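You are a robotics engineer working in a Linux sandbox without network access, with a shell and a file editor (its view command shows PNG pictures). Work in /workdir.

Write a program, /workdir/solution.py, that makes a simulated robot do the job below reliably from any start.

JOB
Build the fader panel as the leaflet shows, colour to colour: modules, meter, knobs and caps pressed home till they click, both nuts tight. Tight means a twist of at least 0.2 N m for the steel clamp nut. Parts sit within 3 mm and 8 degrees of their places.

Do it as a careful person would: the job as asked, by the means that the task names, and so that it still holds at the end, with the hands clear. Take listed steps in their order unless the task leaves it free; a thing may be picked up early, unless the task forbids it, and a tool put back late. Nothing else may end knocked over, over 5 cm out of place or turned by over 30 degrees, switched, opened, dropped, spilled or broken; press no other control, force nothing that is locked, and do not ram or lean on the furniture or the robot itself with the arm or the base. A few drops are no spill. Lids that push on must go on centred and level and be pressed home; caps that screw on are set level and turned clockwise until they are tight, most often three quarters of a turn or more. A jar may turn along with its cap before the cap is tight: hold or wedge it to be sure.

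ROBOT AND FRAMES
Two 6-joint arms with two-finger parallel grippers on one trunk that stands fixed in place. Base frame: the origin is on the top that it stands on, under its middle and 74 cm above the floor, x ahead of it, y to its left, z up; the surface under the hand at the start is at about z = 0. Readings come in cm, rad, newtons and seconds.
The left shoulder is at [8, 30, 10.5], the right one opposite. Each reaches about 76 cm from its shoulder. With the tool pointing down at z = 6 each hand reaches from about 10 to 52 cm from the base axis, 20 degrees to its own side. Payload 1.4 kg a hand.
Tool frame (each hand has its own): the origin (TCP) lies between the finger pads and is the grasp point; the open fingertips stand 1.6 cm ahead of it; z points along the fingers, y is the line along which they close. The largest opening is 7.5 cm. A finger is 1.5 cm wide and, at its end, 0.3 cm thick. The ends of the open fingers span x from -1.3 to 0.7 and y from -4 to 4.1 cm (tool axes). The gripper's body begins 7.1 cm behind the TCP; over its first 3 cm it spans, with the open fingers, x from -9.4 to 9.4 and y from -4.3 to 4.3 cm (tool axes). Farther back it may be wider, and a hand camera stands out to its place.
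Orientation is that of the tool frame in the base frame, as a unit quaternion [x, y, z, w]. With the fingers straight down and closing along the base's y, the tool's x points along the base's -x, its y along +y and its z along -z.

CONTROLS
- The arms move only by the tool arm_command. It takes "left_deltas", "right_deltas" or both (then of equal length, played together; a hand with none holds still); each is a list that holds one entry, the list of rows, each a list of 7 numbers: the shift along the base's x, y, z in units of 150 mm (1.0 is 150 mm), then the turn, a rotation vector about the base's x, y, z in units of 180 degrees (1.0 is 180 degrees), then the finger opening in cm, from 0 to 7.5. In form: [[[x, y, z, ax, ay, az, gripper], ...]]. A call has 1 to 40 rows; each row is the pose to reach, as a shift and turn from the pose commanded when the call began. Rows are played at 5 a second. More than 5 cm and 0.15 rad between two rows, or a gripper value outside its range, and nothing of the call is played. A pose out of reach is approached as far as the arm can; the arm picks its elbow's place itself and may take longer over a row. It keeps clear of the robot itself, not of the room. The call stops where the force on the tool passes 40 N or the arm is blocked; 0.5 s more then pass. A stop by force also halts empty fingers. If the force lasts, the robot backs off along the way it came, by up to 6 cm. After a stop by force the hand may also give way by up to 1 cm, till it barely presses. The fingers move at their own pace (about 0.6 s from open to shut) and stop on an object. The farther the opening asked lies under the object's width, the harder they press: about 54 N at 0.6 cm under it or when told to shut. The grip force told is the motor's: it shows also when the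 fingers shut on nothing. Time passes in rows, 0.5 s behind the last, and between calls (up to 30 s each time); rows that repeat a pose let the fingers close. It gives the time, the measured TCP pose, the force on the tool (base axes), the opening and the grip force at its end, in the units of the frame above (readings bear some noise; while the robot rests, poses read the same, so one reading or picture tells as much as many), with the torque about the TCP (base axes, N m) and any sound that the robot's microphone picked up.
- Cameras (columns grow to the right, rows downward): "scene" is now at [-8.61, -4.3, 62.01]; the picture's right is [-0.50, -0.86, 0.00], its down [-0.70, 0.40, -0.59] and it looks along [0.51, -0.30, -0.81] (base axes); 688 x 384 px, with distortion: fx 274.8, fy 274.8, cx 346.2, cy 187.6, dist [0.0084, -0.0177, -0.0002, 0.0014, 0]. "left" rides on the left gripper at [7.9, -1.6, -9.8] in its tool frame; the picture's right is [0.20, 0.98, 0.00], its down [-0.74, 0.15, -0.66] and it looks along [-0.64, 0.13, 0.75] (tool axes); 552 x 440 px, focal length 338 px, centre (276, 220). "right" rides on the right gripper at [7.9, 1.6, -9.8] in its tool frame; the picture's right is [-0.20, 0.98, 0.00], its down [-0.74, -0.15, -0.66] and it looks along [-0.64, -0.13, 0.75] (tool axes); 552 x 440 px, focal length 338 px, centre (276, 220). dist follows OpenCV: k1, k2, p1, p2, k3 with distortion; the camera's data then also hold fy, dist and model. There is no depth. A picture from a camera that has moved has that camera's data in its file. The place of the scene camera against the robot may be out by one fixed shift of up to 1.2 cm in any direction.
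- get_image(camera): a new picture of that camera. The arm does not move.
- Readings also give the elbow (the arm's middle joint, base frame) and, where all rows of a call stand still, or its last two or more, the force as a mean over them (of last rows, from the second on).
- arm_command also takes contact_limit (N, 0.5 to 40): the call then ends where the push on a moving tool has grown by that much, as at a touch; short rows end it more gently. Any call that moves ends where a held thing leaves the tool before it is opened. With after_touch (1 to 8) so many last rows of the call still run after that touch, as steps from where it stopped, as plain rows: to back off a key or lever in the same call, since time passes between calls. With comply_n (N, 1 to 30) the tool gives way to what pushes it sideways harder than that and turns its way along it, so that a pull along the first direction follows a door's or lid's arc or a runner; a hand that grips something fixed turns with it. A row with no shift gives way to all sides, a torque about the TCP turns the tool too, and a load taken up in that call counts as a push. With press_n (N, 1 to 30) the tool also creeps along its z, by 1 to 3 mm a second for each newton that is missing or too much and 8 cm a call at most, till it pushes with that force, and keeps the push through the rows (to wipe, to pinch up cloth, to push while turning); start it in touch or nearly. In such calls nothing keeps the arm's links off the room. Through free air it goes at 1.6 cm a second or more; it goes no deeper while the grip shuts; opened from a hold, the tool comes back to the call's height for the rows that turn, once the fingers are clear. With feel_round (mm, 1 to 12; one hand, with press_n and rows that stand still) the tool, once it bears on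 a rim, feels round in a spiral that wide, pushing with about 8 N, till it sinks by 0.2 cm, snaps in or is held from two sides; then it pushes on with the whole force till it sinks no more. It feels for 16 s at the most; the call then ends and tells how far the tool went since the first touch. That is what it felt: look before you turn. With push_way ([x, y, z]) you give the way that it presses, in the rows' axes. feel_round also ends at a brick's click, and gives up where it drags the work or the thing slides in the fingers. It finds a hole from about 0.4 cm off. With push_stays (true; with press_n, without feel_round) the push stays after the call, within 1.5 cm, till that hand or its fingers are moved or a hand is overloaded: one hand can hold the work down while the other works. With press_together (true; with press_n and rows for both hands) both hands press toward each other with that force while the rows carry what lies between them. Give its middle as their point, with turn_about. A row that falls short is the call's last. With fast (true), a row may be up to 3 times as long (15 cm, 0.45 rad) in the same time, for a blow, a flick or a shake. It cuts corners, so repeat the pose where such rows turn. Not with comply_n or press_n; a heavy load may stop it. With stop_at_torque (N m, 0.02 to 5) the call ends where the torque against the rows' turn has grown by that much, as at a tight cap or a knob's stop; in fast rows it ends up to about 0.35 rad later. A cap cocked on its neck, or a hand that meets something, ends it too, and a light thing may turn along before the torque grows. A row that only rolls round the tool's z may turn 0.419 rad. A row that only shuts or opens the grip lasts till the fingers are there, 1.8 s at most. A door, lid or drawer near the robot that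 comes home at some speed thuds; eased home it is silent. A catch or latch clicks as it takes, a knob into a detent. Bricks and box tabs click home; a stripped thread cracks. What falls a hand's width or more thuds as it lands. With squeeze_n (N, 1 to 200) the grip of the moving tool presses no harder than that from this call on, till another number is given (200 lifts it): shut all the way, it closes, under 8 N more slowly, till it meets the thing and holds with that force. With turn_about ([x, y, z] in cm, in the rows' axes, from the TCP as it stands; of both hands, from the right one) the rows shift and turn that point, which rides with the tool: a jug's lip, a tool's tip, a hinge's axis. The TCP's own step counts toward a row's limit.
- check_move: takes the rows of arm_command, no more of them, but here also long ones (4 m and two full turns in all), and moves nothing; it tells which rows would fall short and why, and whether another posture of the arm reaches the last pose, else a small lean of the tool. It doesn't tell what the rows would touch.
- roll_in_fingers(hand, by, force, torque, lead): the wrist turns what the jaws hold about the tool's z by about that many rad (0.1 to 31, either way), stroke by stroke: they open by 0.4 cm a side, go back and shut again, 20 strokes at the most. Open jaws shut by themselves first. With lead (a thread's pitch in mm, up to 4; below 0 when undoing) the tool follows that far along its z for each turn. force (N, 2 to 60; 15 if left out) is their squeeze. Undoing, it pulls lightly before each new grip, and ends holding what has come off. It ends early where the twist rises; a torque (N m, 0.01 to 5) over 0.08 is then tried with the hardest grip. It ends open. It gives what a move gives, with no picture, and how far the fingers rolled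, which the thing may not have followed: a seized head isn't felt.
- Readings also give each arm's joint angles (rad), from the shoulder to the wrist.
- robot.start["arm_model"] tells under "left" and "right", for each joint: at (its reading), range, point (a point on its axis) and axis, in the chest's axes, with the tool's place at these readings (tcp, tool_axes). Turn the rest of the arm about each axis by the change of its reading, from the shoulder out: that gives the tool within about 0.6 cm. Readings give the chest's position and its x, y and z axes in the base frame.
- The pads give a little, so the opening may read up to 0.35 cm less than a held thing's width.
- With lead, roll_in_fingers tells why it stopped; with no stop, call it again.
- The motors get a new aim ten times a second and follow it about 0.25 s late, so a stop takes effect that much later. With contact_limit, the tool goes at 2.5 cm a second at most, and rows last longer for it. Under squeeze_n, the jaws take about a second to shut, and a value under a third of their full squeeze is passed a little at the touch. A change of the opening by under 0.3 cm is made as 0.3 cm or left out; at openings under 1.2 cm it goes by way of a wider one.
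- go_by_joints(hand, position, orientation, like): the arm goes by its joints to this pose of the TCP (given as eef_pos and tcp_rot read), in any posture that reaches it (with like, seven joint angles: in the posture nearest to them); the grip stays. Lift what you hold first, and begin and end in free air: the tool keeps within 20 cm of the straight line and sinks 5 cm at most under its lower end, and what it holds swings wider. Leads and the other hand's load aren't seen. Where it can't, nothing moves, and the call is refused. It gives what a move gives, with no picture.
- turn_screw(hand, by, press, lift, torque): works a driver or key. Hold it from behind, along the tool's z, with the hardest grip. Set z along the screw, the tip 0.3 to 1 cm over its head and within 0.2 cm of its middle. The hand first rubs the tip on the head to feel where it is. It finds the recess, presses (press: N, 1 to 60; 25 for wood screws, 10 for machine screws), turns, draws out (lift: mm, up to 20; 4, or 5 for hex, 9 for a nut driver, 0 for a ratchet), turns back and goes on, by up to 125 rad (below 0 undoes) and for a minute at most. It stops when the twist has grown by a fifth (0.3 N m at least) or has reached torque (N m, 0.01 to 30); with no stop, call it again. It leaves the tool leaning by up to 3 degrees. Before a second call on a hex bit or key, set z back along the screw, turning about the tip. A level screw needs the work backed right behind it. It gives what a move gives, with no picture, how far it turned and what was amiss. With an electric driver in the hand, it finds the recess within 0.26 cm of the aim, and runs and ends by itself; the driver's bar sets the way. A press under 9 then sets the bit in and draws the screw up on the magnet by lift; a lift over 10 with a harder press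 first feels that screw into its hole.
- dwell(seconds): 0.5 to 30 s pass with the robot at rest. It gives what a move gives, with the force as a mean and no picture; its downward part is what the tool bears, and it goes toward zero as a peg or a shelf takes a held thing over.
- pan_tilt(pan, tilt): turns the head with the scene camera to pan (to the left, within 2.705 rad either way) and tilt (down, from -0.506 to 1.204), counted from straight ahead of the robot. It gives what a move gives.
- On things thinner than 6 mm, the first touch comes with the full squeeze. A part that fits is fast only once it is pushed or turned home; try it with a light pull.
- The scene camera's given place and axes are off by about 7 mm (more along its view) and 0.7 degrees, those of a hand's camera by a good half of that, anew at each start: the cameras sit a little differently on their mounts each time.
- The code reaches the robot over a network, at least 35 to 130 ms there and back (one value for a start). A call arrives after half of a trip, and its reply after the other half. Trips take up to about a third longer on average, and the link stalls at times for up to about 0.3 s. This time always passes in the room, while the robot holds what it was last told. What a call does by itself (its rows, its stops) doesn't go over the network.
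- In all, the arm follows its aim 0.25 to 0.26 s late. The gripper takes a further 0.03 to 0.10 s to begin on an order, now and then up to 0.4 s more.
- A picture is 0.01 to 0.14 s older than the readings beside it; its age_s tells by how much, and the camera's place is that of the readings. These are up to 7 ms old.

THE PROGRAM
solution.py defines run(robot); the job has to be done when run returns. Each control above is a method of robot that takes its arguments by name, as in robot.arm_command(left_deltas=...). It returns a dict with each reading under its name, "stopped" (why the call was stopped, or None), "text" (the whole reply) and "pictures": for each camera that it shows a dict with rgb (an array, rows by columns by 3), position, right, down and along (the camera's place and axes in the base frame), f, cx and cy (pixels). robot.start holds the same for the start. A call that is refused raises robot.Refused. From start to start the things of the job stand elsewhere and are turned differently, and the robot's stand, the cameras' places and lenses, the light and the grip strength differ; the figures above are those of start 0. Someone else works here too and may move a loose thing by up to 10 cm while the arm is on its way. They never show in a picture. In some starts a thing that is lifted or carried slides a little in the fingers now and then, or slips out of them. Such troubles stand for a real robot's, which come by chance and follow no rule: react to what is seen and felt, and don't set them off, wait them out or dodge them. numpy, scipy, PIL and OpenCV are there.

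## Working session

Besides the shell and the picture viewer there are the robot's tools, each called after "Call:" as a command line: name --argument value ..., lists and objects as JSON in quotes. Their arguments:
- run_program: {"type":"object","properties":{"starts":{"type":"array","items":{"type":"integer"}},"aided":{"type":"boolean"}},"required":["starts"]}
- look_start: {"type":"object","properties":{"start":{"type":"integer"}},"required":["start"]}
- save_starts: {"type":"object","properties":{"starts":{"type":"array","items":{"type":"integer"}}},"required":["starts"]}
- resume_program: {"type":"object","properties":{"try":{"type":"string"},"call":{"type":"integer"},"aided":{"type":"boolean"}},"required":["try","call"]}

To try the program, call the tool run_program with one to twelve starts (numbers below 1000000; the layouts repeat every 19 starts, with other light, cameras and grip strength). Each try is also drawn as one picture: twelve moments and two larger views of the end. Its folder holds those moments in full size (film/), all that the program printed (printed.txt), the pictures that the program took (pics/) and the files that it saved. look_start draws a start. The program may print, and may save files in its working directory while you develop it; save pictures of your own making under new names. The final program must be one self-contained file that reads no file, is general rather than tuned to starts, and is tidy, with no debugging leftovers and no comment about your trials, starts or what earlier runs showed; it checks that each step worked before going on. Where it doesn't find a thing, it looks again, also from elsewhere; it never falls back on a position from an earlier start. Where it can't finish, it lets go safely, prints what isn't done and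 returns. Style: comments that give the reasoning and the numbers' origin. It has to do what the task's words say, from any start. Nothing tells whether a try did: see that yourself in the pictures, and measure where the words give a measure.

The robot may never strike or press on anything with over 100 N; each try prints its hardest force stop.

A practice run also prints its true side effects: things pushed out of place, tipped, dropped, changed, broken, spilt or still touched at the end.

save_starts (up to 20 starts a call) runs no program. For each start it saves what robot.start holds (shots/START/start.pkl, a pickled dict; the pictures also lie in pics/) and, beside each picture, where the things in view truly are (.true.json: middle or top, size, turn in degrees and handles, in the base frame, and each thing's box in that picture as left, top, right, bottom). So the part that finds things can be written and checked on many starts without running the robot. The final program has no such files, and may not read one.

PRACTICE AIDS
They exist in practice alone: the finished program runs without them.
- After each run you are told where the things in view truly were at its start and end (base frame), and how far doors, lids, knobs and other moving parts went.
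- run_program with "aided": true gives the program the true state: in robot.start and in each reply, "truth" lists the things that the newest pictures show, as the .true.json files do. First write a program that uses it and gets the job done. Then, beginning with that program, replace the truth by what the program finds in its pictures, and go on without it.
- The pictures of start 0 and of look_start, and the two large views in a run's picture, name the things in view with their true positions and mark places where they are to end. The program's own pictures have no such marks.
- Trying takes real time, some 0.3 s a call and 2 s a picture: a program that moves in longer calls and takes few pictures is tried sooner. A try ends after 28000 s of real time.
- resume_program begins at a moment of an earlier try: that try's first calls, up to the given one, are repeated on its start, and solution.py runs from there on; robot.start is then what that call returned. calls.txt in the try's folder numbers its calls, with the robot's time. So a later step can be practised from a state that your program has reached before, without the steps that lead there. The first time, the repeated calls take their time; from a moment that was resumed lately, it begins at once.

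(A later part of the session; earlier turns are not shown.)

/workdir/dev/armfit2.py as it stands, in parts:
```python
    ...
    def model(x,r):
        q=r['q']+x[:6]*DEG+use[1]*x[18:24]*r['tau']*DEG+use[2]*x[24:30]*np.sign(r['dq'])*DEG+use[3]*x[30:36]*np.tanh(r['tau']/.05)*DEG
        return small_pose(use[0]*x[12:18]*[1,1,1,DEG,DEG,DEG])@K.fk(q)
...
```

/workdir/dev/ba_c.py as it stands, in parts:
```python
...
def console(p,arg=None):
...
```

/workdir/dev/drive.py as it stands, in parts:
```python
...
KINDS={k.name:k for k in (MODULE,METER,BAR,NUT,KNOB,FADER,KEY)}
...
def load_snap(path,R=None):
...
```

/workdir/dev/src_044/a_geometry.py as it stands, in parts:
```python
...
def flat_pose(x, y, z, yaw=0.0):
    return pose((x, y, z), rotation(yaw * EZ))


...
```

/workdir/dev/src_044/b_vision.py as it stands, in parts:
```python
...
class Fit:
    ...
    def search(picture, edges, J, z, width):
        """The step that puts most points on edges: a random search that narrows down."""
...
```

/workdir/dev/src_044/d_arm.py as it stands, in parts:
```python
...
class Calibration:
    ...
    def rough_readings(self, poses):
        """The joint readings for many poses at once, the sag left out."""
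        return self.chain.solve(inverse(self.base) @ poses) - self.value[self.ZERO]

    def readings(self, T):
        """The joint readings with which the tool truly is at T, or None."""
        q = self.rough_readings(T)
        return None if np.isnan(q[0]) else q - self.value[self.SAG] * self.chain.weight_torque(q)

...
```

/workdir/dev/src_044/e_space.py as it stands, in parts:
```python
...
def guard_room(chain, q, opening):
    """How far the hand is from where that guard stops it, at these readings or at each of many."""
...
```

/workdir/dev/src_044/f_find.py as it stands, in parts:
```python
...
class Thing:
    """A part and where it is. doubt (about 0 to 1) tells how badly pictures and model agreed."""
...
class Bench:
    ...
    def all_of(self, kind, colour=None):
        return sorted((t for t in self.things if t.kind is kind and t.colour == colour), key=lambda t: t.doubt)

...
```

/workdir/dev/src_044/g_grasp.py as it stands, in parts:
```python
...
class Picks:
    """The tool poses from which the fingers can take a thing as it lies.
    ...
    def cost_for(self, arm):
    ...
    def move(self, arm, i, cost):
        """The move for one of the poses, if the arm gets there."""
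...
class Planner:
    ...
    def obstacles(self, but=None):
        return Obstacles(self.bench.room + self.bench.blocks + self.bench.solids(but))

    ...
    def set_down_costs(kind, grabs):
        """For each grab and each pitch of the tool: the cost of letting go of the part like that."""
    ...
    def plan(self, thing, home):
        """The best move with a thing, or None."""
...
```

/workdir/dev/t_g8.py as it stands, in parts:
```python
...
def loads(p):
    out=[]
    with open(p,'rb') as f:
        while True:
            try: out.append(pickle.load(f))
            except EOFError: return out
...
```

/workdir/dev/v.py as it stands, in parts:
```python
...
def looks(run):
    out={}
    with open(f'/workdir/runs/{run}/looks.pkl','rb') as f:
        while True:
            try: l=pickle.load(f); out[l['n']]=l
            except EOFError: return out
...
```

```bash
cd /workdir/dev; cat > t_p45.py <<'E'
from drive import *
def setup(run,n,colour,kind,T=None):
    job=load_snap(f'/workdir/runs/{run}/snap_{n}.pkl'); kind=KINDS[kind]
    part=[p for st in STEPS for p in st if p[0] is kind and p[1]==colour][0]
    home=job.bench.console@flat_pose(part[2],part[3],kind.seat)
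    things=[t for t in job.bench.all_of(kind,colour) if not t.seated]
    if not things:
        from t_g8 import loads
        for l in loads(f'/workdir/runs/{run}/looks.pkl')[::-1]:
            f=[t for t in l['things'] if t[0]==kind.name and t[1]==colour and not t[3]]
            if l['n']<=n and f: things=[Thing(kind,colour,f[0][2])]; job.bench.things+=things; break
    job.planner.failed=[]
    return job,things[0],home
def tell(move): return move and (move.arm.hand,move.direct,round(move.cost,1),'lean',round(np.degrees(np.arccos(-move.pick[2,2]))),'open',round(move.opening,2),'guard',round(float(guard_room(move.arm.chain,move.arm.model.readings(move.pick),move.opening)),2))
if __name__=='__main__':
  for a in (('044_start3',1607,'green','keycap'),('044_start1',633,'blue','knob')):
    job,thing,home=setup(*a); print(thing.middle,tell(job.planner.plan(thing,home)))
    for last in (False,True):
      picks=Picks(thing,job.planner.obstacles(thing),(),CANTS,last)
      for arm in job.arms:
        c=picks.cost_for(arm); ok=np.flatnonzero(np.isfinite(c))
        if not len(ok): continue
        room=guard_room(arm.chain,arm.model.rough_readings(picks.poses[ok]),3.0)
        out=[]
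        for j in np.argsort(-room)[:400]:
            m=picks.move(arm,ok[j],c[ok[j]])
            if m: out.append((round(room[j],1),round(m.cost,1),round(np.degrees(np.arccos(-m.pick[2,2]))),round(job.planner.set_down_costs(thing.kind,picks.grabs[ok[j]][None]).min(),1)))
            if len(out)>5: break
        print(last,arm.hand,len(ok),out)
E
python t_p45.py
```

```text
[  6.45 -16.03   0.59] ('right', True, 3.9, 'lean', 12, 'open', 3.5, 'guard', 0.77)
False left 187 [(1.4, 4.3, 13, 0.0), (1.4, 3.6, 13, 0.0), (1.4, 3.9, 17, 0.1), (1.3, 3.3, 13, 0.0), (1.3, 3.6, 13, 0.0), (1.3, 3.3, 12, 0.0)]
False right 183 [(2.0, 3.6, 17, 0.2), (1.9, 3.8, 22, 0.3), (1.9, 2.9, 13, 0.0), (1.9, 4.1, 32, 0.8), (1.9, 3.2, 17, 0.2), (1.9, 4.0, 27, 0.5)]
True left 1201 [(1.7, 5.2, 30, 0.8), (1.6, 6.2, 13, 0.0), (1.6, 6.4, 32, 0.7), (1.6, 5.0, 27, 0.5), (1.6, 5.5, 17, 0.1), (1.6, 4.6, 22, 0.3)]
True right 1409 [(3.1, 4.4, 18, 0.3), (3.0, 4.8, 24, 0.5), (3.0, 5.5, 12, 0.2), (2.9, 4.0, 12, 0.2), (2.9, 4.3, 36, 1.1), (2.8, 3.6, 24, 0.5)]
[  9.58 -23.02   0.79] ('left', False, 33.3, 'lean', 25, 'open', 2.3, 'guard', 0.14)
False left 1 []
False right 12 []
True left 7 [(0.2, 12.7, 25, 8.0)]
True right 35 []
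```

```bash
cd /workdir; cat src/b_vision.py | sed -n 1,386p; cat dev/t_replay.py dev/nutdata.py
```

```text
from a_geometry import *

# ---------------------------------------------------------------------------
# Edge models, and fitting them to a picture.
# ---------------------------------------------------------------------------

# Across an edge, towards a face of such a colour, this mix of R, G and B grows.
# The mix for blue is nought for the duller blue of the mat.
KEYS = {None: (0, 0, 0), "light": (1, 1, 1), "dark": (-1, -1, -1),
        "red": (1, -0.6, -0.4), "yellow": (0.6, 0.4, -1), "green": (-0.6, 1, -0.4),
        "blue": (-0.2, -1, 0.9)}


class Solid:
    """A convex body, which hides what is behind it and is in the fingers' way."""

    def __init__(self, corners, planes=None):
        self.corners = np.asarray(corners, float)
        if planes is None:
            planes = np.unique(ConvexHull(self.corners).equations.round(5), axis=0)
        self.planes = planes

    def moved(self, T):
        return Solid(apply(T, self.corners), self.planes @ inverse(T))

    def clearance(self, points):
        """A lower bound of the points' distance from the body; below 0 inside it."""
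        return (points @ self.planes[:, :3].T + self.planes[:, 3]).max(axis=-1)


def box_solid(low, high):
    planes = np.c_[np.r_[np.eye(3), -np.eye(3)], np.r_[-np.asarray(high, float), low]]
    return Solid(list(itertools.product(*zip(low, high))), planes)


class Shape:
    """Points along the edges of a rigid thing, its solids, and its paint: (corners, colour).

    Each point has its edge's direction, the normals of the two faces that meet
    there, a radius (a rounded edge is seen that far out from the point), the way
    into the first face, and colour keys for when the edge is an outline or a crease.
    With a side, it counts only for a camera on that side of it.
    """

    FIELDS = ("point", "along", "face1", "face2", "inward", "radius", "outline_key",
              "crease_key", "weight", "side")
    VECTORS = ("along", "face1", "face2", "inward", "side")

    def __init__(self, step=0.4):
        self.step = step
        self.solids, self.paint = [], []
        for name in self.FIELDS:
            setattr(self, name, np.zeros(0 if name in ("radius", "weight") else (0, 3)))

    def add(self, point, along, face1, face2, inward, radius=0.0, outline=None, crease=None,
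            weight=1.0, side=0.0):
        n = len(point)
        # The points of one edge share their errors, so a long edge counts less per point.
        values = (point, along, face1, face2, inward, radius, KEYS[outline], KEYS[crease],
                  weight / np.sqrt(n), side)
        for name, value in zip(self.FIELDS, values):
            old = getattr(self, name)
            setattr(self, name, np.concatenate([old, np.broadcast_to(value, (n,) + old.shape[1:])]))

    def line(self, a, b, face1, face2, inward=None, **style):
        a, b = np.asarray(a, float), np.asarray(b, float)
        n = max(2, int(np.linalg.norm(b - a) / self.step + 0.437))
        share = (np.arange(n) + 1.0) / (n + 1)
        inward = -np.asarray(face2, float) if inward is None else inward
        self.add(a + share[:, None] * (b - a), unit(b - a), face1, face2, inward, **style)

    def rectangle(self, x0, x1, y0, y1, z):
        """The sides of a level rectangle, each with its outward normal."""
        return [((x0, y0, z), (x0, y1, z), -EX), ((x1, y0, z), (x1, y1, z), EX),
                ((x0, y0, z), (x1, y0, z), -EY), ((x0, y1, z), (x1, y1, z), EY)]

    def box(self, x0, x1, y0, y1, z0, z1, colour=None, crease=None, round_by=0.0, edges="tsb",
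            weight=1.0):
        """A block; edges tells which count: top, sides (the upright ones), bottom."""
        self.solids.append(box_solid((x0, y0, z0), (x1, y1, z1)))
        self.paint.append((self.solids[-1].corners, colour))
        r = round_by
        x0, x1, y0, y1 = x0 + r, x1 - r, y0 + r, y1 - r
        style = dict(radius=r, outline=colour, weight=weight)
        for letter, z, up in (("t", z1 - r, EZ), ("b", z0 + r, -EZ)):
            if letter in edges:
                for a, b, out in self.rectangle(x0, x1, y0, y1, z):
                    self.line(a, b, up, out, crease=crease if letter == "t" else None, **style)
        if "s" in edges:
            for (x, nx), (y, ny) in itertools.product(((x0, -EX), (x1, EX)), ((y0, -EY), (y1, EY))):
                self.line((x, y, z0 + r), (x, y, z1 - r), nx, ny, **style)

    def patch(self, x0, x1, y0, y1, z, colour, up=EZ, weight=1.0):
        """A rectangle printed on a level face."""
        self.paint.append((np.array(list(itertools.product((x0, x1), (y0, y1), (z,)))), colour))
        for a, b, out in self.rectangle(x0, x1, y0, y1, z):
            self.line(a, b, up, up, inward=-out, crease=colour, weight=weight)

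    def pocket(self, x0, x1, y0, y1, z):
        """The rim of a recess, whose walls are darker than the face round it."""
        for a, b, out in self.rectangle(x0, x1, y0, y1, z):
            self.line(a, b, EZ, -out, outline="light", crease="light")

    def round_points(self, x, y, z, radius):
        n = max(12, 4 * int(2 * np.pi * radius / self.step / 4 + 0.437))
        angle = np.arange(n) * 2 * np.pi / n
        out = np.c_[np.cos(angle), np.sin(angle), np.zeros(n)]
        return (x, y, z) + radius * out, np.cross(EZ, out), out

    def ring(self, x, y, z, radius, up=EZ, weight=1.0, **style):
        """The rim of a round end."""
        point, along, out = self.round_points(x, y, z, radius)
        self.add(point, along, up, out, -out, weight=2 * weight, **style)

    def disc(self, x, y, z, radius, colour, up=EZ, weight=1.0):
        """A round mark or hole on a level face."""
        point, along, out = self.round_points(x, y, z, radius)
        self.add(point, along, up, up, -out, crease=colour, weight=2 * weight)

    def shaft(self, x, y, z0, z1, radius, colour=None, weight=1.0):
        """The side of a cylinder, which is seen as two outlines."""
        for side in (1, -1):
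            self.line((x, y, z0), (x, y, z1), np.zeros(3), np.zeros(3), radius=side * radius,
                      outline=colour, weight=weight)
        angle = np.arange(12) * np.pi / 6
        self.solids.append(Solid([(x + radius * np.cos(a), y + radius * np.sin(a), z)
                                  for a in angle for z in (z0, z1)]))
        self.paint.append((self.solids[-1].corners, colour))

    def moved(self, T):
        out = Shape(self.step)
        for name in self.FIELDS:
            value = getattr(self, name)
            setattr(out, name, value @ T[:3, :3].T if name in self.VECTORS else value)
        out.point = apply(T, self.point)
        out.solids = [solid.moved(T) for solid in self.solids]
        out.paint = [(apply(T, corners), colour) for corners, colour in self.paint]
        return out

    @classmethod
    def joined(cls, shapes):
        out = cls()
        for name in cls.FIELDS:
            setattr(out, name, np.concatenate([getattr(s, name) for s in shapes]))
        out.solids = [solid for s in shapes for solid in s.solids]
        out.paint = [coat for s in shapes for coat in s.paint]
        return out


def hidden(points, solids, grow):
    """Which points (camera frame) lie behind one of the solids, each grown by grow."""
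    if not solids or not len(points):
        return np.zeros(len(points), bool)
    planes = np.concatenate([s.planes for s in solids]).astype(np.float32)
    first = np.cumsum([0] + [len(s.planes) for s in solids[:-1]])
    rate = planes[:, :3] @ points.T.astype(np.float32)
    rate[np.abs(rate) < 1e-6] = 1e-6
    share = (grow - planes[:, 3:]) / rate
    enter = np.maximum.reduceat(np.where(rate < 0, share, 0), first)
    leave = np.minimum.reduceat(np.where(rate > 0, share, 1), first)
    return (enter < leave).any(axis=0)


class Picture:
    """An image with its lens. blockers are solids in the camera's frame, such as the fingers."""

    def __init__(self, data, name="scene"):
        self.name, self.rgb = name, np.asarray(data["rgb"], np.uint8)
        self.height, self.width = self.rgb.shape[:2]
        self.focal = np.array([data["f"], data.get("fy", data["f"])], float)
        self.centre = np.array([data["cx"], data["cy"]]) - 0.5
        self.dist = np.asarray(data["dist"], float) if "dist" in data else None
        axes = np.c_[data["right"], data["down"], data["along"]]
        self.given = pose(data["position"], Rotation.from_matrix(axes).as_matrix())
        self.camera = self.given
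        self.blockers = []
        grey = self.soft.mean(axis=2)
        self.grain = max(0.15, 1.5 * float(np.median(np.abs(np.diff(grey, axis=1)))))

    @property
    @functools.lru_cache(maxsize=3)
    def soft(self):
        return cv2.GaussianBlur(self.rgb.astype(np.float32), (0, 0), 0.7)

    @property
    @functools.lru_cache(maxsize=1)
    def edge_field(self):
        """Strength and direction of the edges, as the cosine and sine of twice their normal's angle."""
        dx, dy = (cv2.Sobel(self.soft, cv2.CV_32F, *order, scale=0.25) for order in ((1, 0), (0, 1)))
        xx, xy, yy = (dx * dx).sum(2), (dx * dy).sum(2), (dy * dy).sum(2)
        clear = 4 * (2.5 * self.grain + 0.025 * self.soft.mean(axis=2)) ** 2
        return cv2.GaussianBlur(np.dstack([xx - yy, 2 * xy]) / (xx + yy + clear)[..., None], (0, 0), 1.3)

    def project(self, points):
        xy = points[..., :2] / np.maximum(points[..., 2:], 0.5)
        if self.dist is not None:
            k1, k2, p1, p2, k3 = self.dist
            x, y = xy[..., 0], xy[..., 1]
            r2 = np.minimum(x * x + y * y, 3.0)
            bulge = 1 + r2 * (k1 + r2 * (k2 + r2 * k3))
            xy = np.stack([x * bulge + 2 * p1 * x * y + p2 * (r2 + 2 * x * x),
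                           y * bulge + p1 * (r2 + 2 * y * y) + 2 * p2 * x * y], axis=-1)
        return xy * self.focal + self.centre

    def pixel(self, points):
        """Where points of the base frame appear."""
        return self.project(apply(inverse(self.camera), points))

    def on_level(self, pixel, z):
        """The points at height z (base frame) that pixels show."""
        xy = (np.asarray(pixel, float) - self.centre) / self.focal
        if self.dist is not None:
            xy = cv2.undistortPoints(xy.reshape(-1, 1, 2), np.eye(3), self.dist).reshape(xy.shape)
        ray = xy @ self.camera[:3, :2].T + self.camera[:3, 2]
        return self.camera[:3, 3] + ray * (np.asarray(z)[..., None] - self.camera[2, 3]) / np.minimum(ray[..., 2:], -1e-3)

    def inside(self, uv, border=3):
        return ((uv >= border) & (uv <= (self.width - 1 - border, self.height - 1 - border))).all(-1)

    def shows(self, points, solids=(), grow=0.1):
        """Which points (base frame) are in view, hidden neither by blockers nor by these solids."""
        back = inverse(self.camera)
        local = apply(back, points)
        seen = (local[:, 2] > 2) & self.inside(self.project(local))
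        seen[seen] = ~hidden(local[seen], self.blockers + [s.moved(back) for s in solids], grow)
        return seen

    def sample(self, uv, image=None):
        """Colours, or the values of another image, at an array (n, m, 2) of places."""
        image = self.soft if image is None else image
        return cv2.remap(image, uv.astype(np.float32), None, cv2.INTER_LINEAR,
                         borderMode=cv2.BORDER_REPLICATE)


class Edges:
    """The edge points of a shape that a picture shows when the shape is at T (camera frame)."""

    def __init__(self, picture, shape, T, blockers=(), anywhere=False):
        R = T[:3, :3].T
        point, along = apply(T, shape.point), shape.along @ R
        face1, face2, inward = shape.face1 @ R, shape.face2 @ R, shape.inward @ R
        sight = unit(point)
        seen1, seen2 = -(face1 * sight).sum(1), -(face2 * sight).sum(1)
        across = unit(np.cross(along, sight))
        curved = ~shape.face1.any(axis=1)
        outline = curved | (seen1 * seen2 < 0)
        away = np.where(curved, np.sign(shape.radius), np.sign(((face1 + face2) * across).sum(1)))
        point = point + across * (away * np.abs(shape.radius) * outline)[:, None]
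        inward = np.where(outline[:, None], -across * away[:, None], inward)
        # A face seen edge-on brings two edges too close together to tell apart.
        keep = curved | (np.maximum(seen1, seen2) > 0.15)
        keep &= outline | ((shape.radius == 0) & (np.minimum(seen1, seen2) > 0.12))
        keep &= (point[:, 2] > 2) & (np.abs((along * sight).sum(1)) < 0.97)
        keep &= (shape.side @ R * sight).sum(1) <= 0
        if not anywhere:
            keep &= picture.inside(picture.project(point))
        index = np.flatnonzero(keep)
        near = point[index] - 0.05 * sight[index]
        covered = hidden(near, [s.moved(T) for s in shape.solids], -0.02)
        covered |= hidden(near - 0.25 * sight[index], list(blockers), 0.08)
        covered |= hidden(point[index], picture.blockers, 0.09)
        self.index = index = index[~covered]
        self.point, self.weight, self.outline = point[index], shape.weight[index], outline[index]
        self.uv = picture.project(self.point)
        self.tangent = unit(picture.project(self.point + 0.01 * along[index]) - self.uv)
        normal = self.tangent[:, ::-1] * (1, -1)
        into = picture.project(self.point + 0.01 * inward[index]) - self.uv
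        self.normal = normal * np.where((normal * into).sum(1) < 0, -1, 1)[:, None]
        self.key = unit(np.where(self.outline[:, None], shape.outline_key[index],
                                 shape.crease_key[index]))
        # How far each point moves across its edge, in pixels, for a small motion of the shape.
        depth = self.point[:, 2:]
        scaled = self.normal * picture.focal
        pull = np.c_[scaled, -(scaled * self.point[:, :2] / depth).sum(1)] / depth
        self.motion = np.c_[pull, np.cross(self.point, pull)]

    def __len__(self):
        return len(self.index)

    def profiles(self, picture, reach):
        """Edge strength (0 to 1) and raw contrast at half-pixel steps across each edge."""
        steps = np.arange(-2 * reach - 1, 2 * reach + 2) * 0.5
        places = self.uv[:, None] + steps[None, :, None] * self.normal[:, None]
        colour = sum(picture.sample(places + k * self.tangent[:, None]) for k in (-1.5, 0, 1.5)) / 3
        change = colour[:, 2:] - colour[:, :-2]
        contrast = np.linalg.norm(change, axis=2)
        keyed = np.einsum("nsc,nc->ns", change, self.key)
        contrast[(keyed < 0.1 * contrast) & self.key.any(axis=1)[:, None]] = 0
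        contrast[~picture.inside(places[:, 1:-1], 1)] = 0
        # What counts as a clear edge scales with the grain and with the brightness there.
        clear = 2.5 * picture.grain + 0.025 * colour[:, 1:-1].mean(axis=2)
        return steps[1:-1], contrast ** 2 / (contrast ** 2 + 2 * clear ** 2), contrast

    def match(self, picture, doubt):
        """Offset of the likeliest edge from each point, and its strength."""
        doubt = np.broadcast_to(doubt, len(self))
        steps, strength, contrast = self.profiles(picture, int(min(12, 2 + 2.5 * doubt.max())))
        peak = np.zeros_like(contrast, bool)
        peak[:, 1:-1] = (contrast[:, 1:-1] > contrast[:, :-2]) & (contrast[:, 1:-1] >= contrast[:, 2:])
        merit = peak * strength * contrast ** 0.5 * np.exp(-0.5 * (steps / doubt[:, None]) ** 2)
        best = np.clip(merit.argmax(axis=1), 1, len(steps) - 2)
        row = np.arange(len(self))
        a, b, c = (contrast[row, best + k] for k in (-1, 0, 1))
        offset = steps[best] + np.clip(0.25 * (c - a) / np.maximum(2 * b - a - c, 1e-6), -0.25, 0.25)
        return offset, strength[row, best] * peak[row, best]


def root(covariance):
    values, vectors = np.linalg.eigh(covariance)
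    return vectors * np.sqrt(np.maximum(values, 1e-14))


class Fit:
    """A shape's pose T in the camera's frame, from its edges and a prior (T0, covariance).

    support is the share of the visible edge points that found an edge where the fit
    puts them, count their number; information tells what the picture alone fixes.
    """

    NOISE = 0.35  # px: error of one whole edge

    def __init__(self, picture, shape, T0, covariance, blockers=(), start=None, search=True):
        self.T, self.covariance = T0 if start is None else start, covariance
        self.support, self.count, self.information = 0.0, 0, np.zeros((6, 6))
        S = root(covariance)
        z = np.zeros(6) if start is None else np.linalg.solve(S, six_of(start @ inverse(T0)))
        doubts = (1.5, 1.0, 0.8, 0.8) if search else (2.5, 1.5, 1.0, 0.8, 0.8)
        for round_ in range(2 * search + len(doubts)):
            edges = Edges(picture, shape, self.T, blockers)
            if len(edges) < 6:
                return
            J = edges.motion @ S
            if round_ < 2 * search:
                step = self.search(picture, edges, J, z, 1.0 if round_ == 0 else 0.4)
            else:
                doubt = doubts[round_ - 2 * search]
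                offset, strength = edges.match(picture, doubt)
                step = np.zeros(6)
                for _ in range(4):
                    miss = (offset - J @ step) / (0.7 * doubt)
                    w = edges.weight * strength / (1 + miss ** 2) ** 2 / self.NOISE ** 2
                    H = J.T @ (w[:, None] * J) + np.eye(6)
                    step = np.linalg.solve(H, J.T @ (w * offset) - z)
            z = z + step
            self.T = small_pose(S @ step) @ self.T
        self.covariance = S @ np.linalg.solve(H, S.T)
        self.information = edges.motion.T @ (w[:, None] * edges.motion)
        self.strain = float(np.linalg.norm(z))
        self.edges, self.found = edges, strength * (np.abs(offset - J @ step) < 1.0)
        self.count = len(edges)
        self.support = float(np.average(self.found, weights=edges.weight))

    @staticmethod
    def search(picture, edges, J, z, width):
        """The step that puts most points on edges: a random search that narrows down."""
        pick = np.unique(np.linspace(0, len(edges) - 1, 400).astype(int))
        size = width * np.linalg.norm(J, axis=1)
        reach = int(np.clip(3 * np.percentile(size, 80) + 2, 3, 45))
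        strength = edges.profiles(picture, reach)[1][pick]
        J, weight, row = J[pick], edges.weight[pick] * len(edges) / len(pick), np.arange(len(pick))
        random = np.random.default_rng(0)
        best, steps = np.zeros((1, 6)), random.normal(size=(1500, 6)) * width
        # Directions in which the points move much are narrowed first.
        gain, axes = np.linalg.eigh(J.T @ J / len(J))
        for blur in np.geomspace(max(0.8, reach / 7), 0.6, 5):
            table = cv2.GaussianBlur(strength, (2 * int(5 * blur) + 1, 1), 2 * blur, sigmaY=0.1,
                                     borderType=cv2.BORDER_CONSTANT) * np.sqrt(max(1, blur))
            steps = np.r_[best, steps]
            at = np.clip(np.rint(2 * (steps @ J.T + reach)).astype(int), 0, 4 * reach)
            score = table[row, at] @ weight - 0.25 * ((steps + z) ** 2).sum(1)
            best = steps[np.argsort(-score)[:12]]
            jitter = np.minimum(0.5 * width, 0.6 * blur / np.sqrt(gain + 1e-9))
            steps = np.repeat(best, 50, axis=0) + (random.normal(size=(600, 6)) * jitter) @ axes.T
        return best[0]


def best_fit(picture, shape, T0, covariance, blockers=(), tries=6, enough=0.7):
    """Fit() from several starts, for a prior so wide that it may lock on the wrong edges."""
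    random, S = np.random.default_rng(1), root(covariance)
    best = Fit(picture, shape, T0, covariance, blockers)
    for _ in range(tries - 1):
        if best.support >= enough:
            break
        fit = Fit(picture, shape, T0, covariance, blockers, start=small_pose(S @ random.normal(size=6)) @ T0)
        best = max(best, fit, key=lambda f: f.support * min(f.count, 60))
    return best
"""t_replay.py RUN a b [kind colour] : replays notice() on logged pictures"""
from nutdata import *
import time
run,a,b=sys.argv[1],int(sys.argv[2]),int(sys.argv[3]); kind=KINDS[sys.argv[4]] if len(sys.argv)>4 else NUT; colour=sys.argv[5] if len(sys.argv)>5 else None
L=LK(run); B=None; last=None
for n in sorted(L):
    l=L[n]
    if not a<=n<=b or l['load']: continue
    p=picture(run,n,l); p.l=l
    if B is None:
        B=bench_of(p); B.things=[t for t in B.things if t.seated or not (t.kind is kind and t.colour==colour)]; B.rebuild()
        B.room=room_solids(B.console,(-25.3,19.3))
    have=[t for t in B.all_of(kind,colour) if not t.seated]
    x,y=next((s[2:] for st in STEPS for s in st[::-1] if s[0] is kind and s[1]==colour))
    B.missed=None if have or a==0 else (kind,colour,B.console@flat_pose(x,y,kind.seat))
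    t0=time.time(); B.notice(p)
    txt=' | '.join('%s tilt %3.0f yaw %4.0f d%.2f %s v%d%s'%(t.middle.round(1),np.degrees(np.arccos(np.clip(t.pose[2,2],-1,1))),np.degrees(np.arctan2(t.pose[1,2],t.pose[0,2])),t.doubt,'sure' if t.sure else '?',len(t.views),'*%d'%np.linalg.norm(t.middle-p.camera[:3,3]) if p in t.views[:1] else '') for t in B.all_of(kind,colour) if not t.seated)
    if txt!=last: print(n,'%.1fs'%(time.time()-t0),txt,'leads',len(B.leads))
    last=txt
print('leads',[(p.round().astype(int).tolist()[:2]) for p,w in B.leads if w in (kind,colour or kind)])
import sys; sys.path[:0]=['/workdir/dev','/workdir/src']
from v import *
def nut_at(mid,tilt,yaw):
    R=rotation(yaw*DEG*EZ)@rotation(tilt*DEG*EY); return pose(np.array(mid)-R@NUT.middle,R)
# run, first, last call, rough middle
SETS={'rim_board':('041_start24',524,818,(40.15,-37.75,2.27)),
      'corner':('042_start19',0,1430,(48.2,22.75,0.95)),
      'rim_corner':('042_start19',1440,1980,(48.35,22.85,1.27)),
      'rim_board2':('042_start19',1995,2500,(20.97,2.09,2.27)),
      'lean23':('042_start35',0,450,(51.15,-43.35,0.9)),
      'lean48':('042_start35',460,822,(51.05,-43.2,1.1)),
      'over':('040_start24',455,505,(55.5,-34.6,0.65)),
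      'up19':('042_start19',0,1031,(41.4,-40.3,1.65)),
      'up35':('042_start35',0,346,(32.7,22.6,1.65))}
@functools.lru_cache(None)
def LK(run): return looks(run)
def views(name,far=45):
    run,a,b,mid=SETS[name]; mid=np.array(mid); out=[]
    for n,l in sorted(LK(run).items()):
        d=np.linalg.norm(mid-l['camera'][:3,3])
        if not a<=n<=b or d>far or l['load']: continue
        p=picture(run,n,l); B=Bench(l['console'],(-30,25))
        if not B.clear_view(p,mid+0.8*EZ+1.0*B.AROUND): continue
        p.n,p.d,p.l=n,d,l; out.append(p)
    return out
def bench_of(p):
    l=p.l; B=Bench(l['console'],(-30,25))
    for k,c,T,seated,d in l['things']:
        if k=='nut' and not seated: continue
        t=Thing(KINDS[k],c,T); t.seated=seated; B.things.append(t)
    B.balance(p); return B
```

```bash
cd /workdir/dev; cat > t_drops.py <<'E'
import re,glob,sys,ast
def drops(prefix):
    out=[]
    for f in sorted(glob.glob(f'/workdir/runs/{prefix}_start*/dev.txt')):
        cur=None
        for l in open(f):
            w=l.split()
            if not w or not w[0].isdigit(): continue
            n=int(w[0])
            if ' DROP ' in l: cur=dict(run=f.split('/')[-2],n=n,name=l.split('DROP ')[1].split(' [')[0],truth=None,end=None,grip=None,ok=None,tr=0); out.append(cur)
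            elif cur and cur['ok'] is None:
                if ' truth ' in l and cur['truth'] is None: cur['truth']=ast.literal_eval(l.split('truth ')[1]); cur['found']=n
                if 'gripped' in l and cur['grip'] is None: cur['grip']=n
                if 'TROUBLE' in l and 'left the fingers' not in l: cur['tr']+=1
                if 'FAILED' in l: cur['ok']=False; cur['end']=n
                elif '=====' in l: cur['ok']=True; cur['end']=n
    return out
if __name__=='__main__':
    for d in drops(sys.argv[1]):
        t=d['truth'] and d['truth'][0]
        if t and (t[0][2]>4 or len(sys.argv)>2 and re.search(sys.argv[2],d['name'])): print(d['run'],d['name'],d['n'],d.get('found'),d['grip'],d['end'],d['ok'],'troubles',d['tr'],t[0],t[1]['yaw'],t[1]['tilt'])
E
python t_drops.py 044 'module|meter|bar'
```

```text
044_start1 yellow module 142 146 152 175 True troubles 0 [30.0, -44.7, 3.1] -90.0 0
044_start1 blue module 188 196 203 238 True troubles 0 [34.4, -0.4, 5.1] -89.0 28
044_start1 green module 251 255 262 285 True troubles 0 [29.9, 3.5, 3.1] -91.0 0
044_start1 meter 297 314 321 343 True troubles 0 [37.5, -27.7, 6.2] -100.0 0
044_start1 clamp bar 355 374 None 394 False troubles 4 [38.5, -14.3, 5.4] 42.0 17
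044_start1 yellow fader cap 922 933 1151 1224 True troubles 3 [34.5, -14.6, 5.5] -22.0 101
044_start1 blue fader cap 1237 1441 None 1441 False troubles 4 [29.2, -14.6, 5.4] 85.0 180
044_start1 green fader cap 1451 1458 1470 1555 True troubles 0 [27.6, -22.6, 5.3] 175.0 170
044_start10 yellow module 162 325 None 325 False troubles 4 [29.5, -10.4, 5.6] 100.0 160
044_start10 blue module 337 341 349 772 False troubles 5 [24.6, 16.4, 3.1] -90.0 0
044_start10 red keycap 1261 1271 1279 1300 True troubles 0 [18.3, -2.2, 5.6] 91.0 0
044_start11 yellow module 158 162 170 199 True troubles 0 [33.4, -17.0, 3.1] -87.0 0
044_start11 meter 280 450 None 450 False troubles 4 [47.9, -5.8, 3.8] 93.0 149
044_start11 clamp bar 461 465 473 495 True troubles 0 [46.6, 6.4, 2.3] -90.0 0
044_start11 yellow fader cap 1316 1335 1393 1434 True troubles 0 [37.4, -0.2, 6.3] 85.0 0
044_start3 yellow module 141 154 163 186 True troubles 0 [35.3, -36.9, 6.5] -84.0 0
044_start3 blue module 197 201 210 236 True troubles 0 [29.9, 1.7, 3.1] -90.0 0
044_start3 clamp bar 341 345 352 375 True troubles 0 [46.7, -23.5, 2.3] -89.0 0
044_start3 red knob 533 536 543 580 True troubles 0 [32.2, -33.1, 5.2] -5.0 90
044_start3 yellow knob 592 596 608 628 True troubles 0 [36.7, -18.3, 6.3] -20.0 29
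044_start3 yellow fader cap 817 818 None 1009 False troubles 4 [30.8, -22.1, 6.9] 76.0 0
044_start3 red keycap 1137 1141 1162 1228 True troubles 0 [49.0, -0.6, 7.0] -33.0 87
044_start5 yellow module 150 154 161 191 True troubles 0 [31.9, -3.1, 6.5] -90.0 0
044_start5 clamp bar 305 309 315 341 True troubles 0 [44.9, -3.9, 2.3] -90.0 0
044_start5 red knob 497 513 535 557 True troubles 1 [33.6, -6.8, 5.6] -84.0 0
044_start5 yellow knob 571 581 831 873 True troubles 2 [37.5, 3.2, 6.5] -88.0 0
044_start5 blue fader cap 1186 1206 None None None troubles 3 [27.4, -5.6, 5.7] 90.0 0
044_start6 meter 278 282 294 318 True troubles 0 [46.4, -30.0, 2.8] -88.0 0
044_start6 yellow knob 670 674 698 787 True troubles 0 [35.7, -9.9, 5.5] 58.0 87
044_start6 blue fader cap 1018 1177 None 1177 False troubles 4 [29.3, -15.8, 5.4] 0.0 90
044_start6 green fader cap 1193 1200 None 1327 False troubles 4 [26.5, -23.3, 5.1] 90.0 180
```

```bash
cd /workdir; f(){ awk -v a=$2 -v b=$3 '$1>=a && $1<=b' runs/$1/dev.txt | grep -v "  look \| aim " | sed "s/{'size': [^}]*\], 'yaw'/{'yaw'/" | cut -c1-130 | awk '!(/truth/ && $4$5$6==p){print} /truth/{p=$4$5$6}'; echo ----; }; f 044_start5 1186 1290; f 044_start5 571 680; f 044_start1 355 394; f 044_start1 922 1000
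```

```text
1186 2260s DROP blue fader cap [26.46 -6.19 10.76]
1187 2261s TROUBLE the blue fader cap has left the fingers
1187 2261s  inspect [26.44 -6.17  4.74]
1190 2266s  inspect [26.44 -6.17  4.74]
1193 2275s  inspect [23.7  21.34  3.05]
1196 2282s  inspect [26.44 -6.17  4.74]
1199 2287s  inspect [30.89 -3.17  1.5 ]
1199 2287s  inspect [30.89 -3.17  1.5 ]
1199 2287s  sweep [26.44 -6.17  4.74]
1206 2300s   truth [([27.4, -5.6, 5.7], {'yaw': 90.0, 'tilt': 0})]
1206 2300s  plan blue fader cap [26.88 -6.24  5.37] 0 0.55 False ('right', True, 0.1, 0, 3.0)
1209 2306s  inspect [26.44 -6.17  4.74]
1212 2312s  inspect [31.63 -4.83  1.5 ]
1212 2312s  inspect [26.44 -6.17  4.74]
1215 2322s  inspect [26.44 -6.17  4.74]
1218 2329s  plan blue fader cap [26.82 -5.5   5.37] 0 0.1 True ('right', True, 0.2, 0, 3.0)
1221 2337s  inspect [26.44 -6.17  4.74]
1224 2343s  inspect [31.63 -4.83  1.5 ]
1224 2343s  inspect [26.44 -6.17  4.74]
1228 2354s  inspect [26.44 -6.17  4.74]
1231 2361s  inspect [31.33 -1.67  1.5 ]
1231 2361s  inspect [31.63 -4.83  1.5 ]
1231 2361s  inspect [31.33 -1.67  1.5 ]
1231 2361s  sweep [26.44 -6.17  4.74]
1234 2369s  plan blue fader cap [26.45 -5.75  5.  ] 0 0.04 True ('right', True, 1.5, 0, 3.0)
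1237 2377s  inspect [26.44 -6.17  4.74]
1240 2383s  inspect [31.63 -4.83  1.5 ]
1240 2383s  inspect [31.33 -1.67  1.5 ]
1240 2383s  inspect [26.44 -6.17  4.74]
1243 2392s  plan blue fader cap [26.61 -5.88  5.48] 0 0.07 True ('right', True, 0.3, 0, 3.0)
1246 2400s  inspect [26.44 -6.17  4.74]
1249 2406s  inspect [31.63 -4.83  1.5 ]
1249 2406s  inspect [31.33 -1.67  1.5 ]
1249 2406s  inspect [26.44 -6.17  4.74]
1252 2415s  inspect [26.44 -6.17  4.74]
1255 2423s  inspect [31.63 -4.83  1.5 ]
1255 2423s  inspect [31.33 -1.67  1.5 ]
1255 2423s  sweep [26.44 -6.17  4.74]
1279 2472s  inspect [26.82 -3.15  1.5 ]
1279 2472s  inspect [26.82 -3.15  1.5 ]
1279 2472s  sweep None
----
571 884s DROP yellow knob [34.46 -1.9  11.21]
572 885s TROUBLE the yellow knob has left the fingers
572 885s  inspect [34.51 -1.94  4.74]
575 892s  inspect [34.51 -1.94  4.74]
578 899s  inspect [34.51 -1.94  4.74]
581 909s   truth [([37.5, 3.2, 6.5], {'yaw': -88.0, 'tilt': 0})]
581 909s  plan yellow knob [36.46  2.02  5.52] 0 0.34 False ('right', False, 7.0, 36, 3.2)
586 934s  plan yellow knob [36.46  2.02  5.52] 0 0.34 False ('right', False, 6.9, 36, 3.2)
586 934s  plan yellow knob [36.46  2.02  5.52] 0 0.34 False ('left', False, 7.1, 36, 3.2)
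591 963s  plan yellow knob [36.46  2.02  5.52] 0 0.34 False ('left', False, 7.0, 36, 3.2)
591 963s  plan yellow knob [36.46  2.02  5.52] 0 0.34 False ('left', False, 8.0, 6, 2.7)
594 985s  plan yellow knob [36.46  2.02  5.52] 0 0.34 False ('left', False, 7.9, 6, 2.7)
594 985s  plan yellow knob [36.46  2.02  5.52] 0 0.34 False ('right', False, 8.0, 12, 2.7)
599 1017s  plan yellow knob [36.46  2.02  5.52] 0 0.34 False ('right', False, 7.7, 12, 3.2)
599 1017s  plan yellow knob [36.46  2.02  5.52] 0 0.34 False ('left', False, 8.1, 6, 2.7)
604 1050s TROUBLE no sure way to take the yellow knob
604 1050s  inspect [34.51 -1.94  4.74]
607 1056s  inspect [36.46  2.02  5.52]
610 1063s  inspect [34.51 -1.94  4.74]
613 1069s  inspect [36.46  2.02  5.52]
616 1077s  inspect [34.51 -1.94  4.74]
619 1085s  sweep [34.51 -1.94  4.74]
639 1126s    wide
648 1144s  sweep None
----
355 490s DROP clamp bar [ 37.13 -13.06  12.11]
356 491s TROUBLE the clamp bar has left the fingers
356 491s  inspect [ 37.21 -13.05   4.74]
359 495s  inspect [ 39.81 -12.55   1.44]
362 503s  inspect [ 37.19 -14.3    6.19]
365 514s  inspect [ 39.81 -12.55   1.44]
368 522s  inspect [ 39.81 -12.55   1.44]
371 530s  sweep [ 37.21 -13.05   4.74]
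374 537s   truth [([38.5, -14.3, 5.4], {'yaw': 42.0, 'tilt': 17})]
374 537s  plan clamp bar [ 38.66 -14.02   1.44] 0 0.19 True None
377 547s  plan clamp bar [ 38.66 -14.02   1.44] 0 0.19 True None
380 552s  plan clamp bar [ 38.66 -14.02   1.44] 0 0.19 True None
382 557s  plan clamp bar [ 38.66 -14.02   1.44] 0 0.19 True None
382 557s TROUBLE no sure way to take the clamp bar
382 557s  sweep [ 37.21 -13.05   4.74]
394 580s  plan clamp bar [36.72 -9.26  1.44] 0 0.3 True None
394 580s TROUBLE no view of that place
394 580s  plan clamp bar [36.72 -9.26  1.44] 0 0.3 True None
394 580s TROUBLE no view of that place
394 580s  plan clamp bar [36.72 -9.26  1.44] 0 0.3 True None
394 580s TROUBLE no view of that place
394 580s FAILED None clamp bar [([38.5, -14.3, 5.4], {'yaw': 42.0, 'tilt': 17})]
394 580s ===== after failure cpu 50
394 580s ===== red knob cpu 50
394 580s   truth [([14.6, -52.6, 0.9], {'yaw': -47.0, 'tilt': 0})]
394 580s  plan red knob [ 13.64 -51.69   0.76] 0 0.03 True ('right', True, 0.2, 0, 3.2)
----
922 1580s DROP yellow fader cap [ 27.24 -11.28  11.22]
923 1581s TROUBLE the yellow fader cap has left the fingers
923 1581s  inspect [ 27.26 -11.21   4.74]
926 1586s  inspect [ 36.31 -12.16   1.5 ]
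926 1586s  inspect [ 48.49 -54.41   1.5 ]
929 1594s  inspect [ 36.31 -12.16   1.5 ]
929 1594s  sweep [ 27.26 -11.21   4.74]
933 1601s   truth [([34.5, -14.6, 5.5], {'yaw': -22.0, 'tilt': 101})]
933 1601s  plan yellow fader cap [ 33.91 -13.67   5.42] 90 0.3 False ('right', False, 8.8, 36, 3.0999999999999996)
936 1610s  plan yellow fader cap [ 33.91 -13.67   5.42] 90 0.3 False ('right', False, 8.7, 36, 3.0999999999999996)
936 1610s  plan yellow fader cap [ 33.91 -13.67   5.42] 90 0.3 False ('left', False, 9.1, 36, 3.0999999999999996)
941 1629s  plan yellow fader cap [ 33.91 -13.67   5.42] 90 0.3 False ('left', False, 8.8, 36, 3.0999999999999996)
941 1629s  plan yellow fader cap [ 33.91 -13.67   5.42] 90 0.3 False ('right', False, 9.9, 36, 3.0999999999999996)
946 1648s  plan yellow fader cap [ 33.91 -13.67   5.42] 90 0.3 False ('right', False, 9.9, 36, 3.0999999999999996)
946 1648s  plan yellow fader cap [ 33.91 -13.67   5.42] 90 0.3 False ('left', False, 10.3, 36, 3.0999999999999996)
951 1667s  plan yellow fader cap [ 33.91 -13.67   5.42] 90 0.3 False ('left', False, 10.0, 36, 3.0999999999999996)
951 1667s  plan yellow fader cap [ 33.91 -13.67   5.42] 90 0.3 False ('right', False, 11.1, 24, 3.5)
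956 1686s TROUBLE no sure way to take the yellow fader cap
956 1686s  inspect [ 33.93 -13.73   5.43]
959 1696s  inspect [ 36.31 -12.16   1.5 ]
959 1696s  inspect [ 33.73 -13.57   5.42]
963 1708s  inspect [ 33.75 -13.69   5.45]
966 1718s  inspect [ 36.31 -12.16   1.5 ]
966 1718s  sweep [ 27.26 -11.21   4.74]
968 1725s     rest [ 3.  0.  0.  5.  8. 16.]
987 1764s  plan yellow fader cap [ 33.92 -13.75   5.42] 90 0.31 False ('right', False, 11.2, 36, 3.0999999999999996)
992 1780s  plan yellow fader cap [ 33.92 -13.75   5.42] 90 0.31 False ('right', False, 11.1, 36, 3.0999999999999996)
992 1780s  plan yellow fader cap [ 33.92 -13.75   5.42] 90 0.31 False ('left', False, 11.5, 36, 3.0999999999999996)
997 1800s  plan yellow fader cap [ 33.92 -13.75   5.42] 90 0.31 False ('left', False, 11.2, 36, 3.0999999999999996)
997 1800s  plan yellow fader cap [ 33.92 -13.75   5.42] 90 0.31 False ('left', False, 12.4, 36, 3.0999999999999996)
999 1812s  plan yellow fader cap [ 33.92 -13.75   5.42] 90 0.31 False ('left', False, 12.4, 36, 3.0999999999999996)
999 1812s  plan yellow fader cap [ 33.92 -13.75   5.42] 90 0.31 False ('right', False, 12.4, 36, 3.0999999999999996)
----
```

```bash
cd /workdir/dev; python t_multi.py 044_start5:27.4,-5.6,5.7:1186:1400 044_start5:37.5,3.2,6.5:571:830 044_start1:34.5,-14.6,5.5:922:1150 044_start6:26.5,-23.3,5.1:1193:1300 044_start1:38.5,-14.3,5.4:355:394:13
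```

```text
Traceback (most recent call last):
  File "/workdir/dev/t_multi.py", line 18, in <module>
    p=picture(run,n,L[n])
  File "/workdir/dev/v.py", line 19, in picture
    f=files(run)[n]; d=json.load(open(f[:-4]+'.json')); d['rgb']=cv2.imread(f)[...,::-1]
      ~~~~~^^^^^
  File "/workdir/dev/v.py", line 15, in files
    ns=[int(l.split()[0]) for l in open(f'/workdir/runs/{run}/calls.txt') if 'get_image' in l]
                                   ~~~~^^^^^^^^^^^^^^^^^^^^^^^^^^^^^^^^^^
FileNotFoundError: [Errno 2] No such file or directory: '/workdir/runs/044_start5/calls.txt'
```

View /workdir/view/a.png

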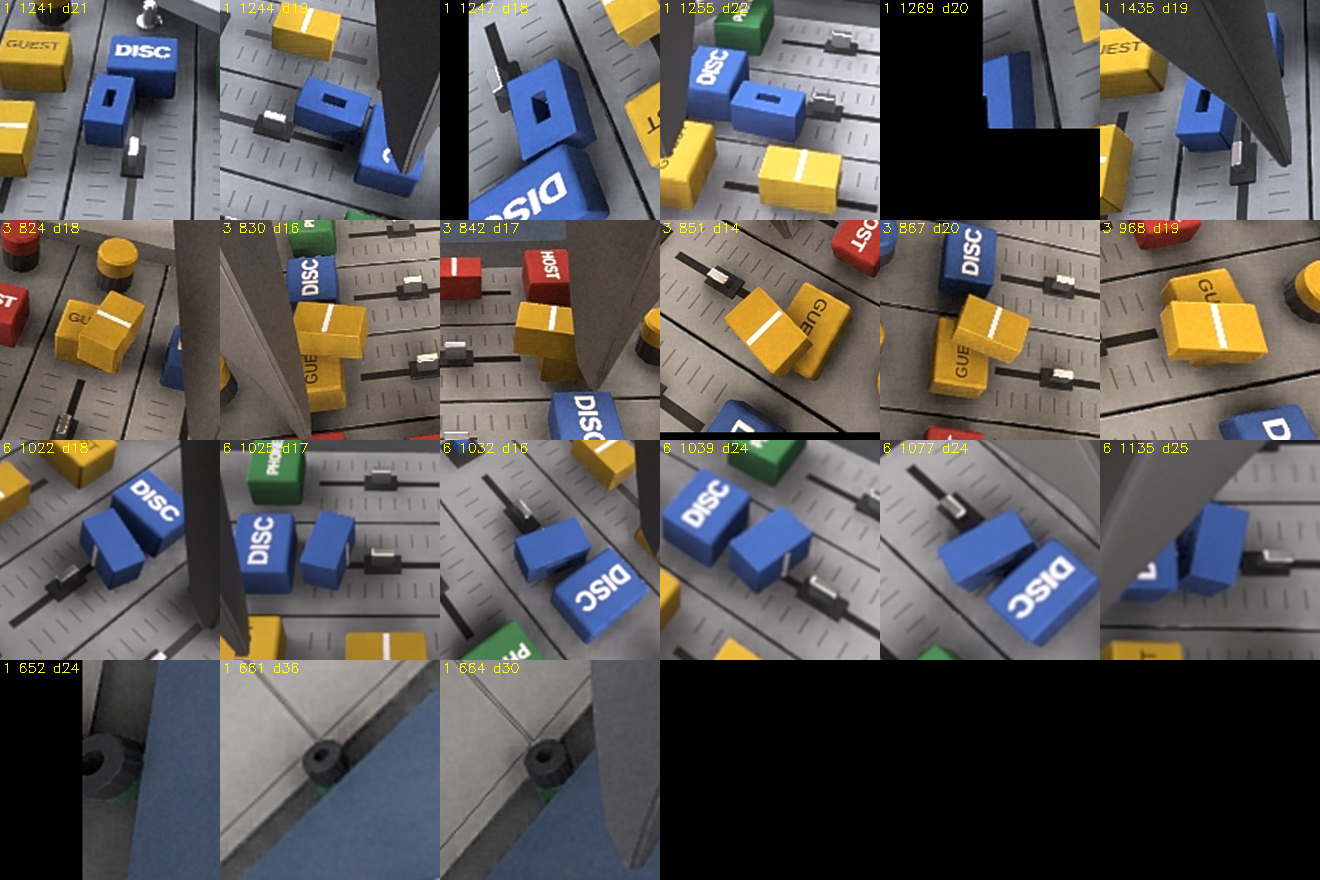

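```bash
cd /workdir; cat dev/ed.py; cat dev/v.py
cd dev; python - <<'E'
from nutdata import *
from t_multi import shift_of
# measure the slot under a fader cap and the socket under a keycap
import re
from t_drops import drops
for d in drops('044'):
    t=d['truth'] and d['truth'][0]
    if t and t[1]['tilt']>160: print(d['run'],d['name'],d['n'],d['grip'],d['end'],t)
E
```

```text
def sub(path, old, new, count=1):
    t=open(path).read()
    assert t.count(old)>=1, ('missing', old[:60])
    assert count!=1 or t.count(old)==1, ('several', old[:60])
    open(path,'w').write(t.replace(old,new))
def between(path, a, b, new):
    t=open(path).read()
    assert t.count(a)==1, ('a', t.count(a), a[:60])
    i=t.index(a); j=t.index(b,i+len(a)) if b else len(t)
    open(path,'w').write(t[:i]+new+t[j:])
"""v.py RUN n1,n2,.. [half scale cols] [o]  -> view/a.png ; crops round the TCP, turned upright; o = overlay"""
import sys,glob,json,pickle; sys.path[:0]=['/workdir/dev','/workdir/src']
from j_job import *
from mont import mont
from tools import draw
KINDS={k.name:k for k in (MODULE,METER,BAR,NUT,KNOB,FADER,KEY)}
def looks(run):
    out={}
    with open(f'/workdir/runs/{run}/looks.pkl','rb') as f:
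        while True:
            try: l=pickle.load(f); out[l['n']]=l
            except EOFError: return out
@functools.lru_cache(None)
def files(run):
    ns=[int(l.split()[0]) for l in open(f'/workdir/runs/{run}/calls.txt') if 'get_image' in l]
    fs=sorted((f for f in glob.glob(f'/workdir/runs/{run}/pics/*.png') if '/000_' not in f),key=lambda f:int(f.split('/')[-1].split('_')[0]))
    return dict(zip(ns[::-1],fs[::-1]))
def picture(run,n,l=None):
    f=files(run)[n]; d=json.load(open(f[:-4]+'.json')); d['rgb']=cv2.imread(f)[...,::-1]
    p=Picture(d,f[:-4].split('_')[-1])
    if l: p.camera=l['camera']; p.blockers=[s.moved(inverse(l['mount'])) for s in gripper_solids(l['opening'])]
    return p
if __name__=='__main__':
    run=sys.argv[1]; ns=[int(v) for v in sys.argv[2].split(',')]; h,s,cols=(int(sys.argv[3]),float(sys.argv[4]),int(sys.argv[5])) if len(sys.argv)>5 else (0,1,3)
    ov=sys.argv[-1]=='o'; L=looks(run); ims=[]
    for n in ns:
        l=L.get(n); p=picture(run,n,l); im=p.rgb[...,::-1]; im=np.clip((im/max(120,np.percentile(im,99)))**.7*255,0,255).astype(np.uint8)
        im=cv2.resize(im,None,fx=s,fy=s,interpolation=cv2.INTER_CUBIC)
        if ov and l:
            if l['load']: draw(p,KINDS[l['load'][0]].shapes[l['load'][1]],inverse(l['mount'])@l['load'][2],im,s=s)
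            for k,c,T,seated,d in l['things']:
                if not seated: draw(p,KINDS[k].shapes[c],inverse(p.camera)@T,im,s=s,col=(255,0,255))
        if h: H=int(h*s); u,v=int(276*s),int(200*s); im=im[v-H:v+H,u-H:u+H]
        ims.append(cv2.rotate(im,cv2.ROTATE_180) if p.name!='scene' else im)
    mont(ims,'/workdir/view/a.png',cols,1,ns)
044_start1 green knob 648 None 807 ([51.4, -15.9, 0.9], {'size': [1.6, 1.6, 1.7], 'yaw': 32.0, 'tilt': 180})
044_start1 blue fader cap 1237 None 1441 ([29.2, -14.6, 5.4], {'size': [1.4, 2.4, 1.3], 'yaw': 85.0, 'tilt': 180})
044_start1 green fader cap 1451 1470 1555 ([27.6, -22.6, 5.3], {'size': [1.4, 2.4, 1.3], 'yaw': 175.0, 'tilt': 170})
044_start3 yellow keycap 1249 None 1395 ([56.7, -71.0, 0.6], {'size': [1.9, 1.9, 1.1], 'yaw': 172.0, 'tilt': 180})
044_start5 yellow fader cap 1038 1057 1172 ([42.6, -14.3, 1.7], {'size': [1.4, 2.4, 1.3], 'yaw': -64.0, 'tilt': 180})
044_start6 green fader cap 1193 None 1327 ([26.5, -23.3, 5.1], {'size': [1.4, 2.4, 1.3], 'yaw': 90.0, 'tilt': 180})
```

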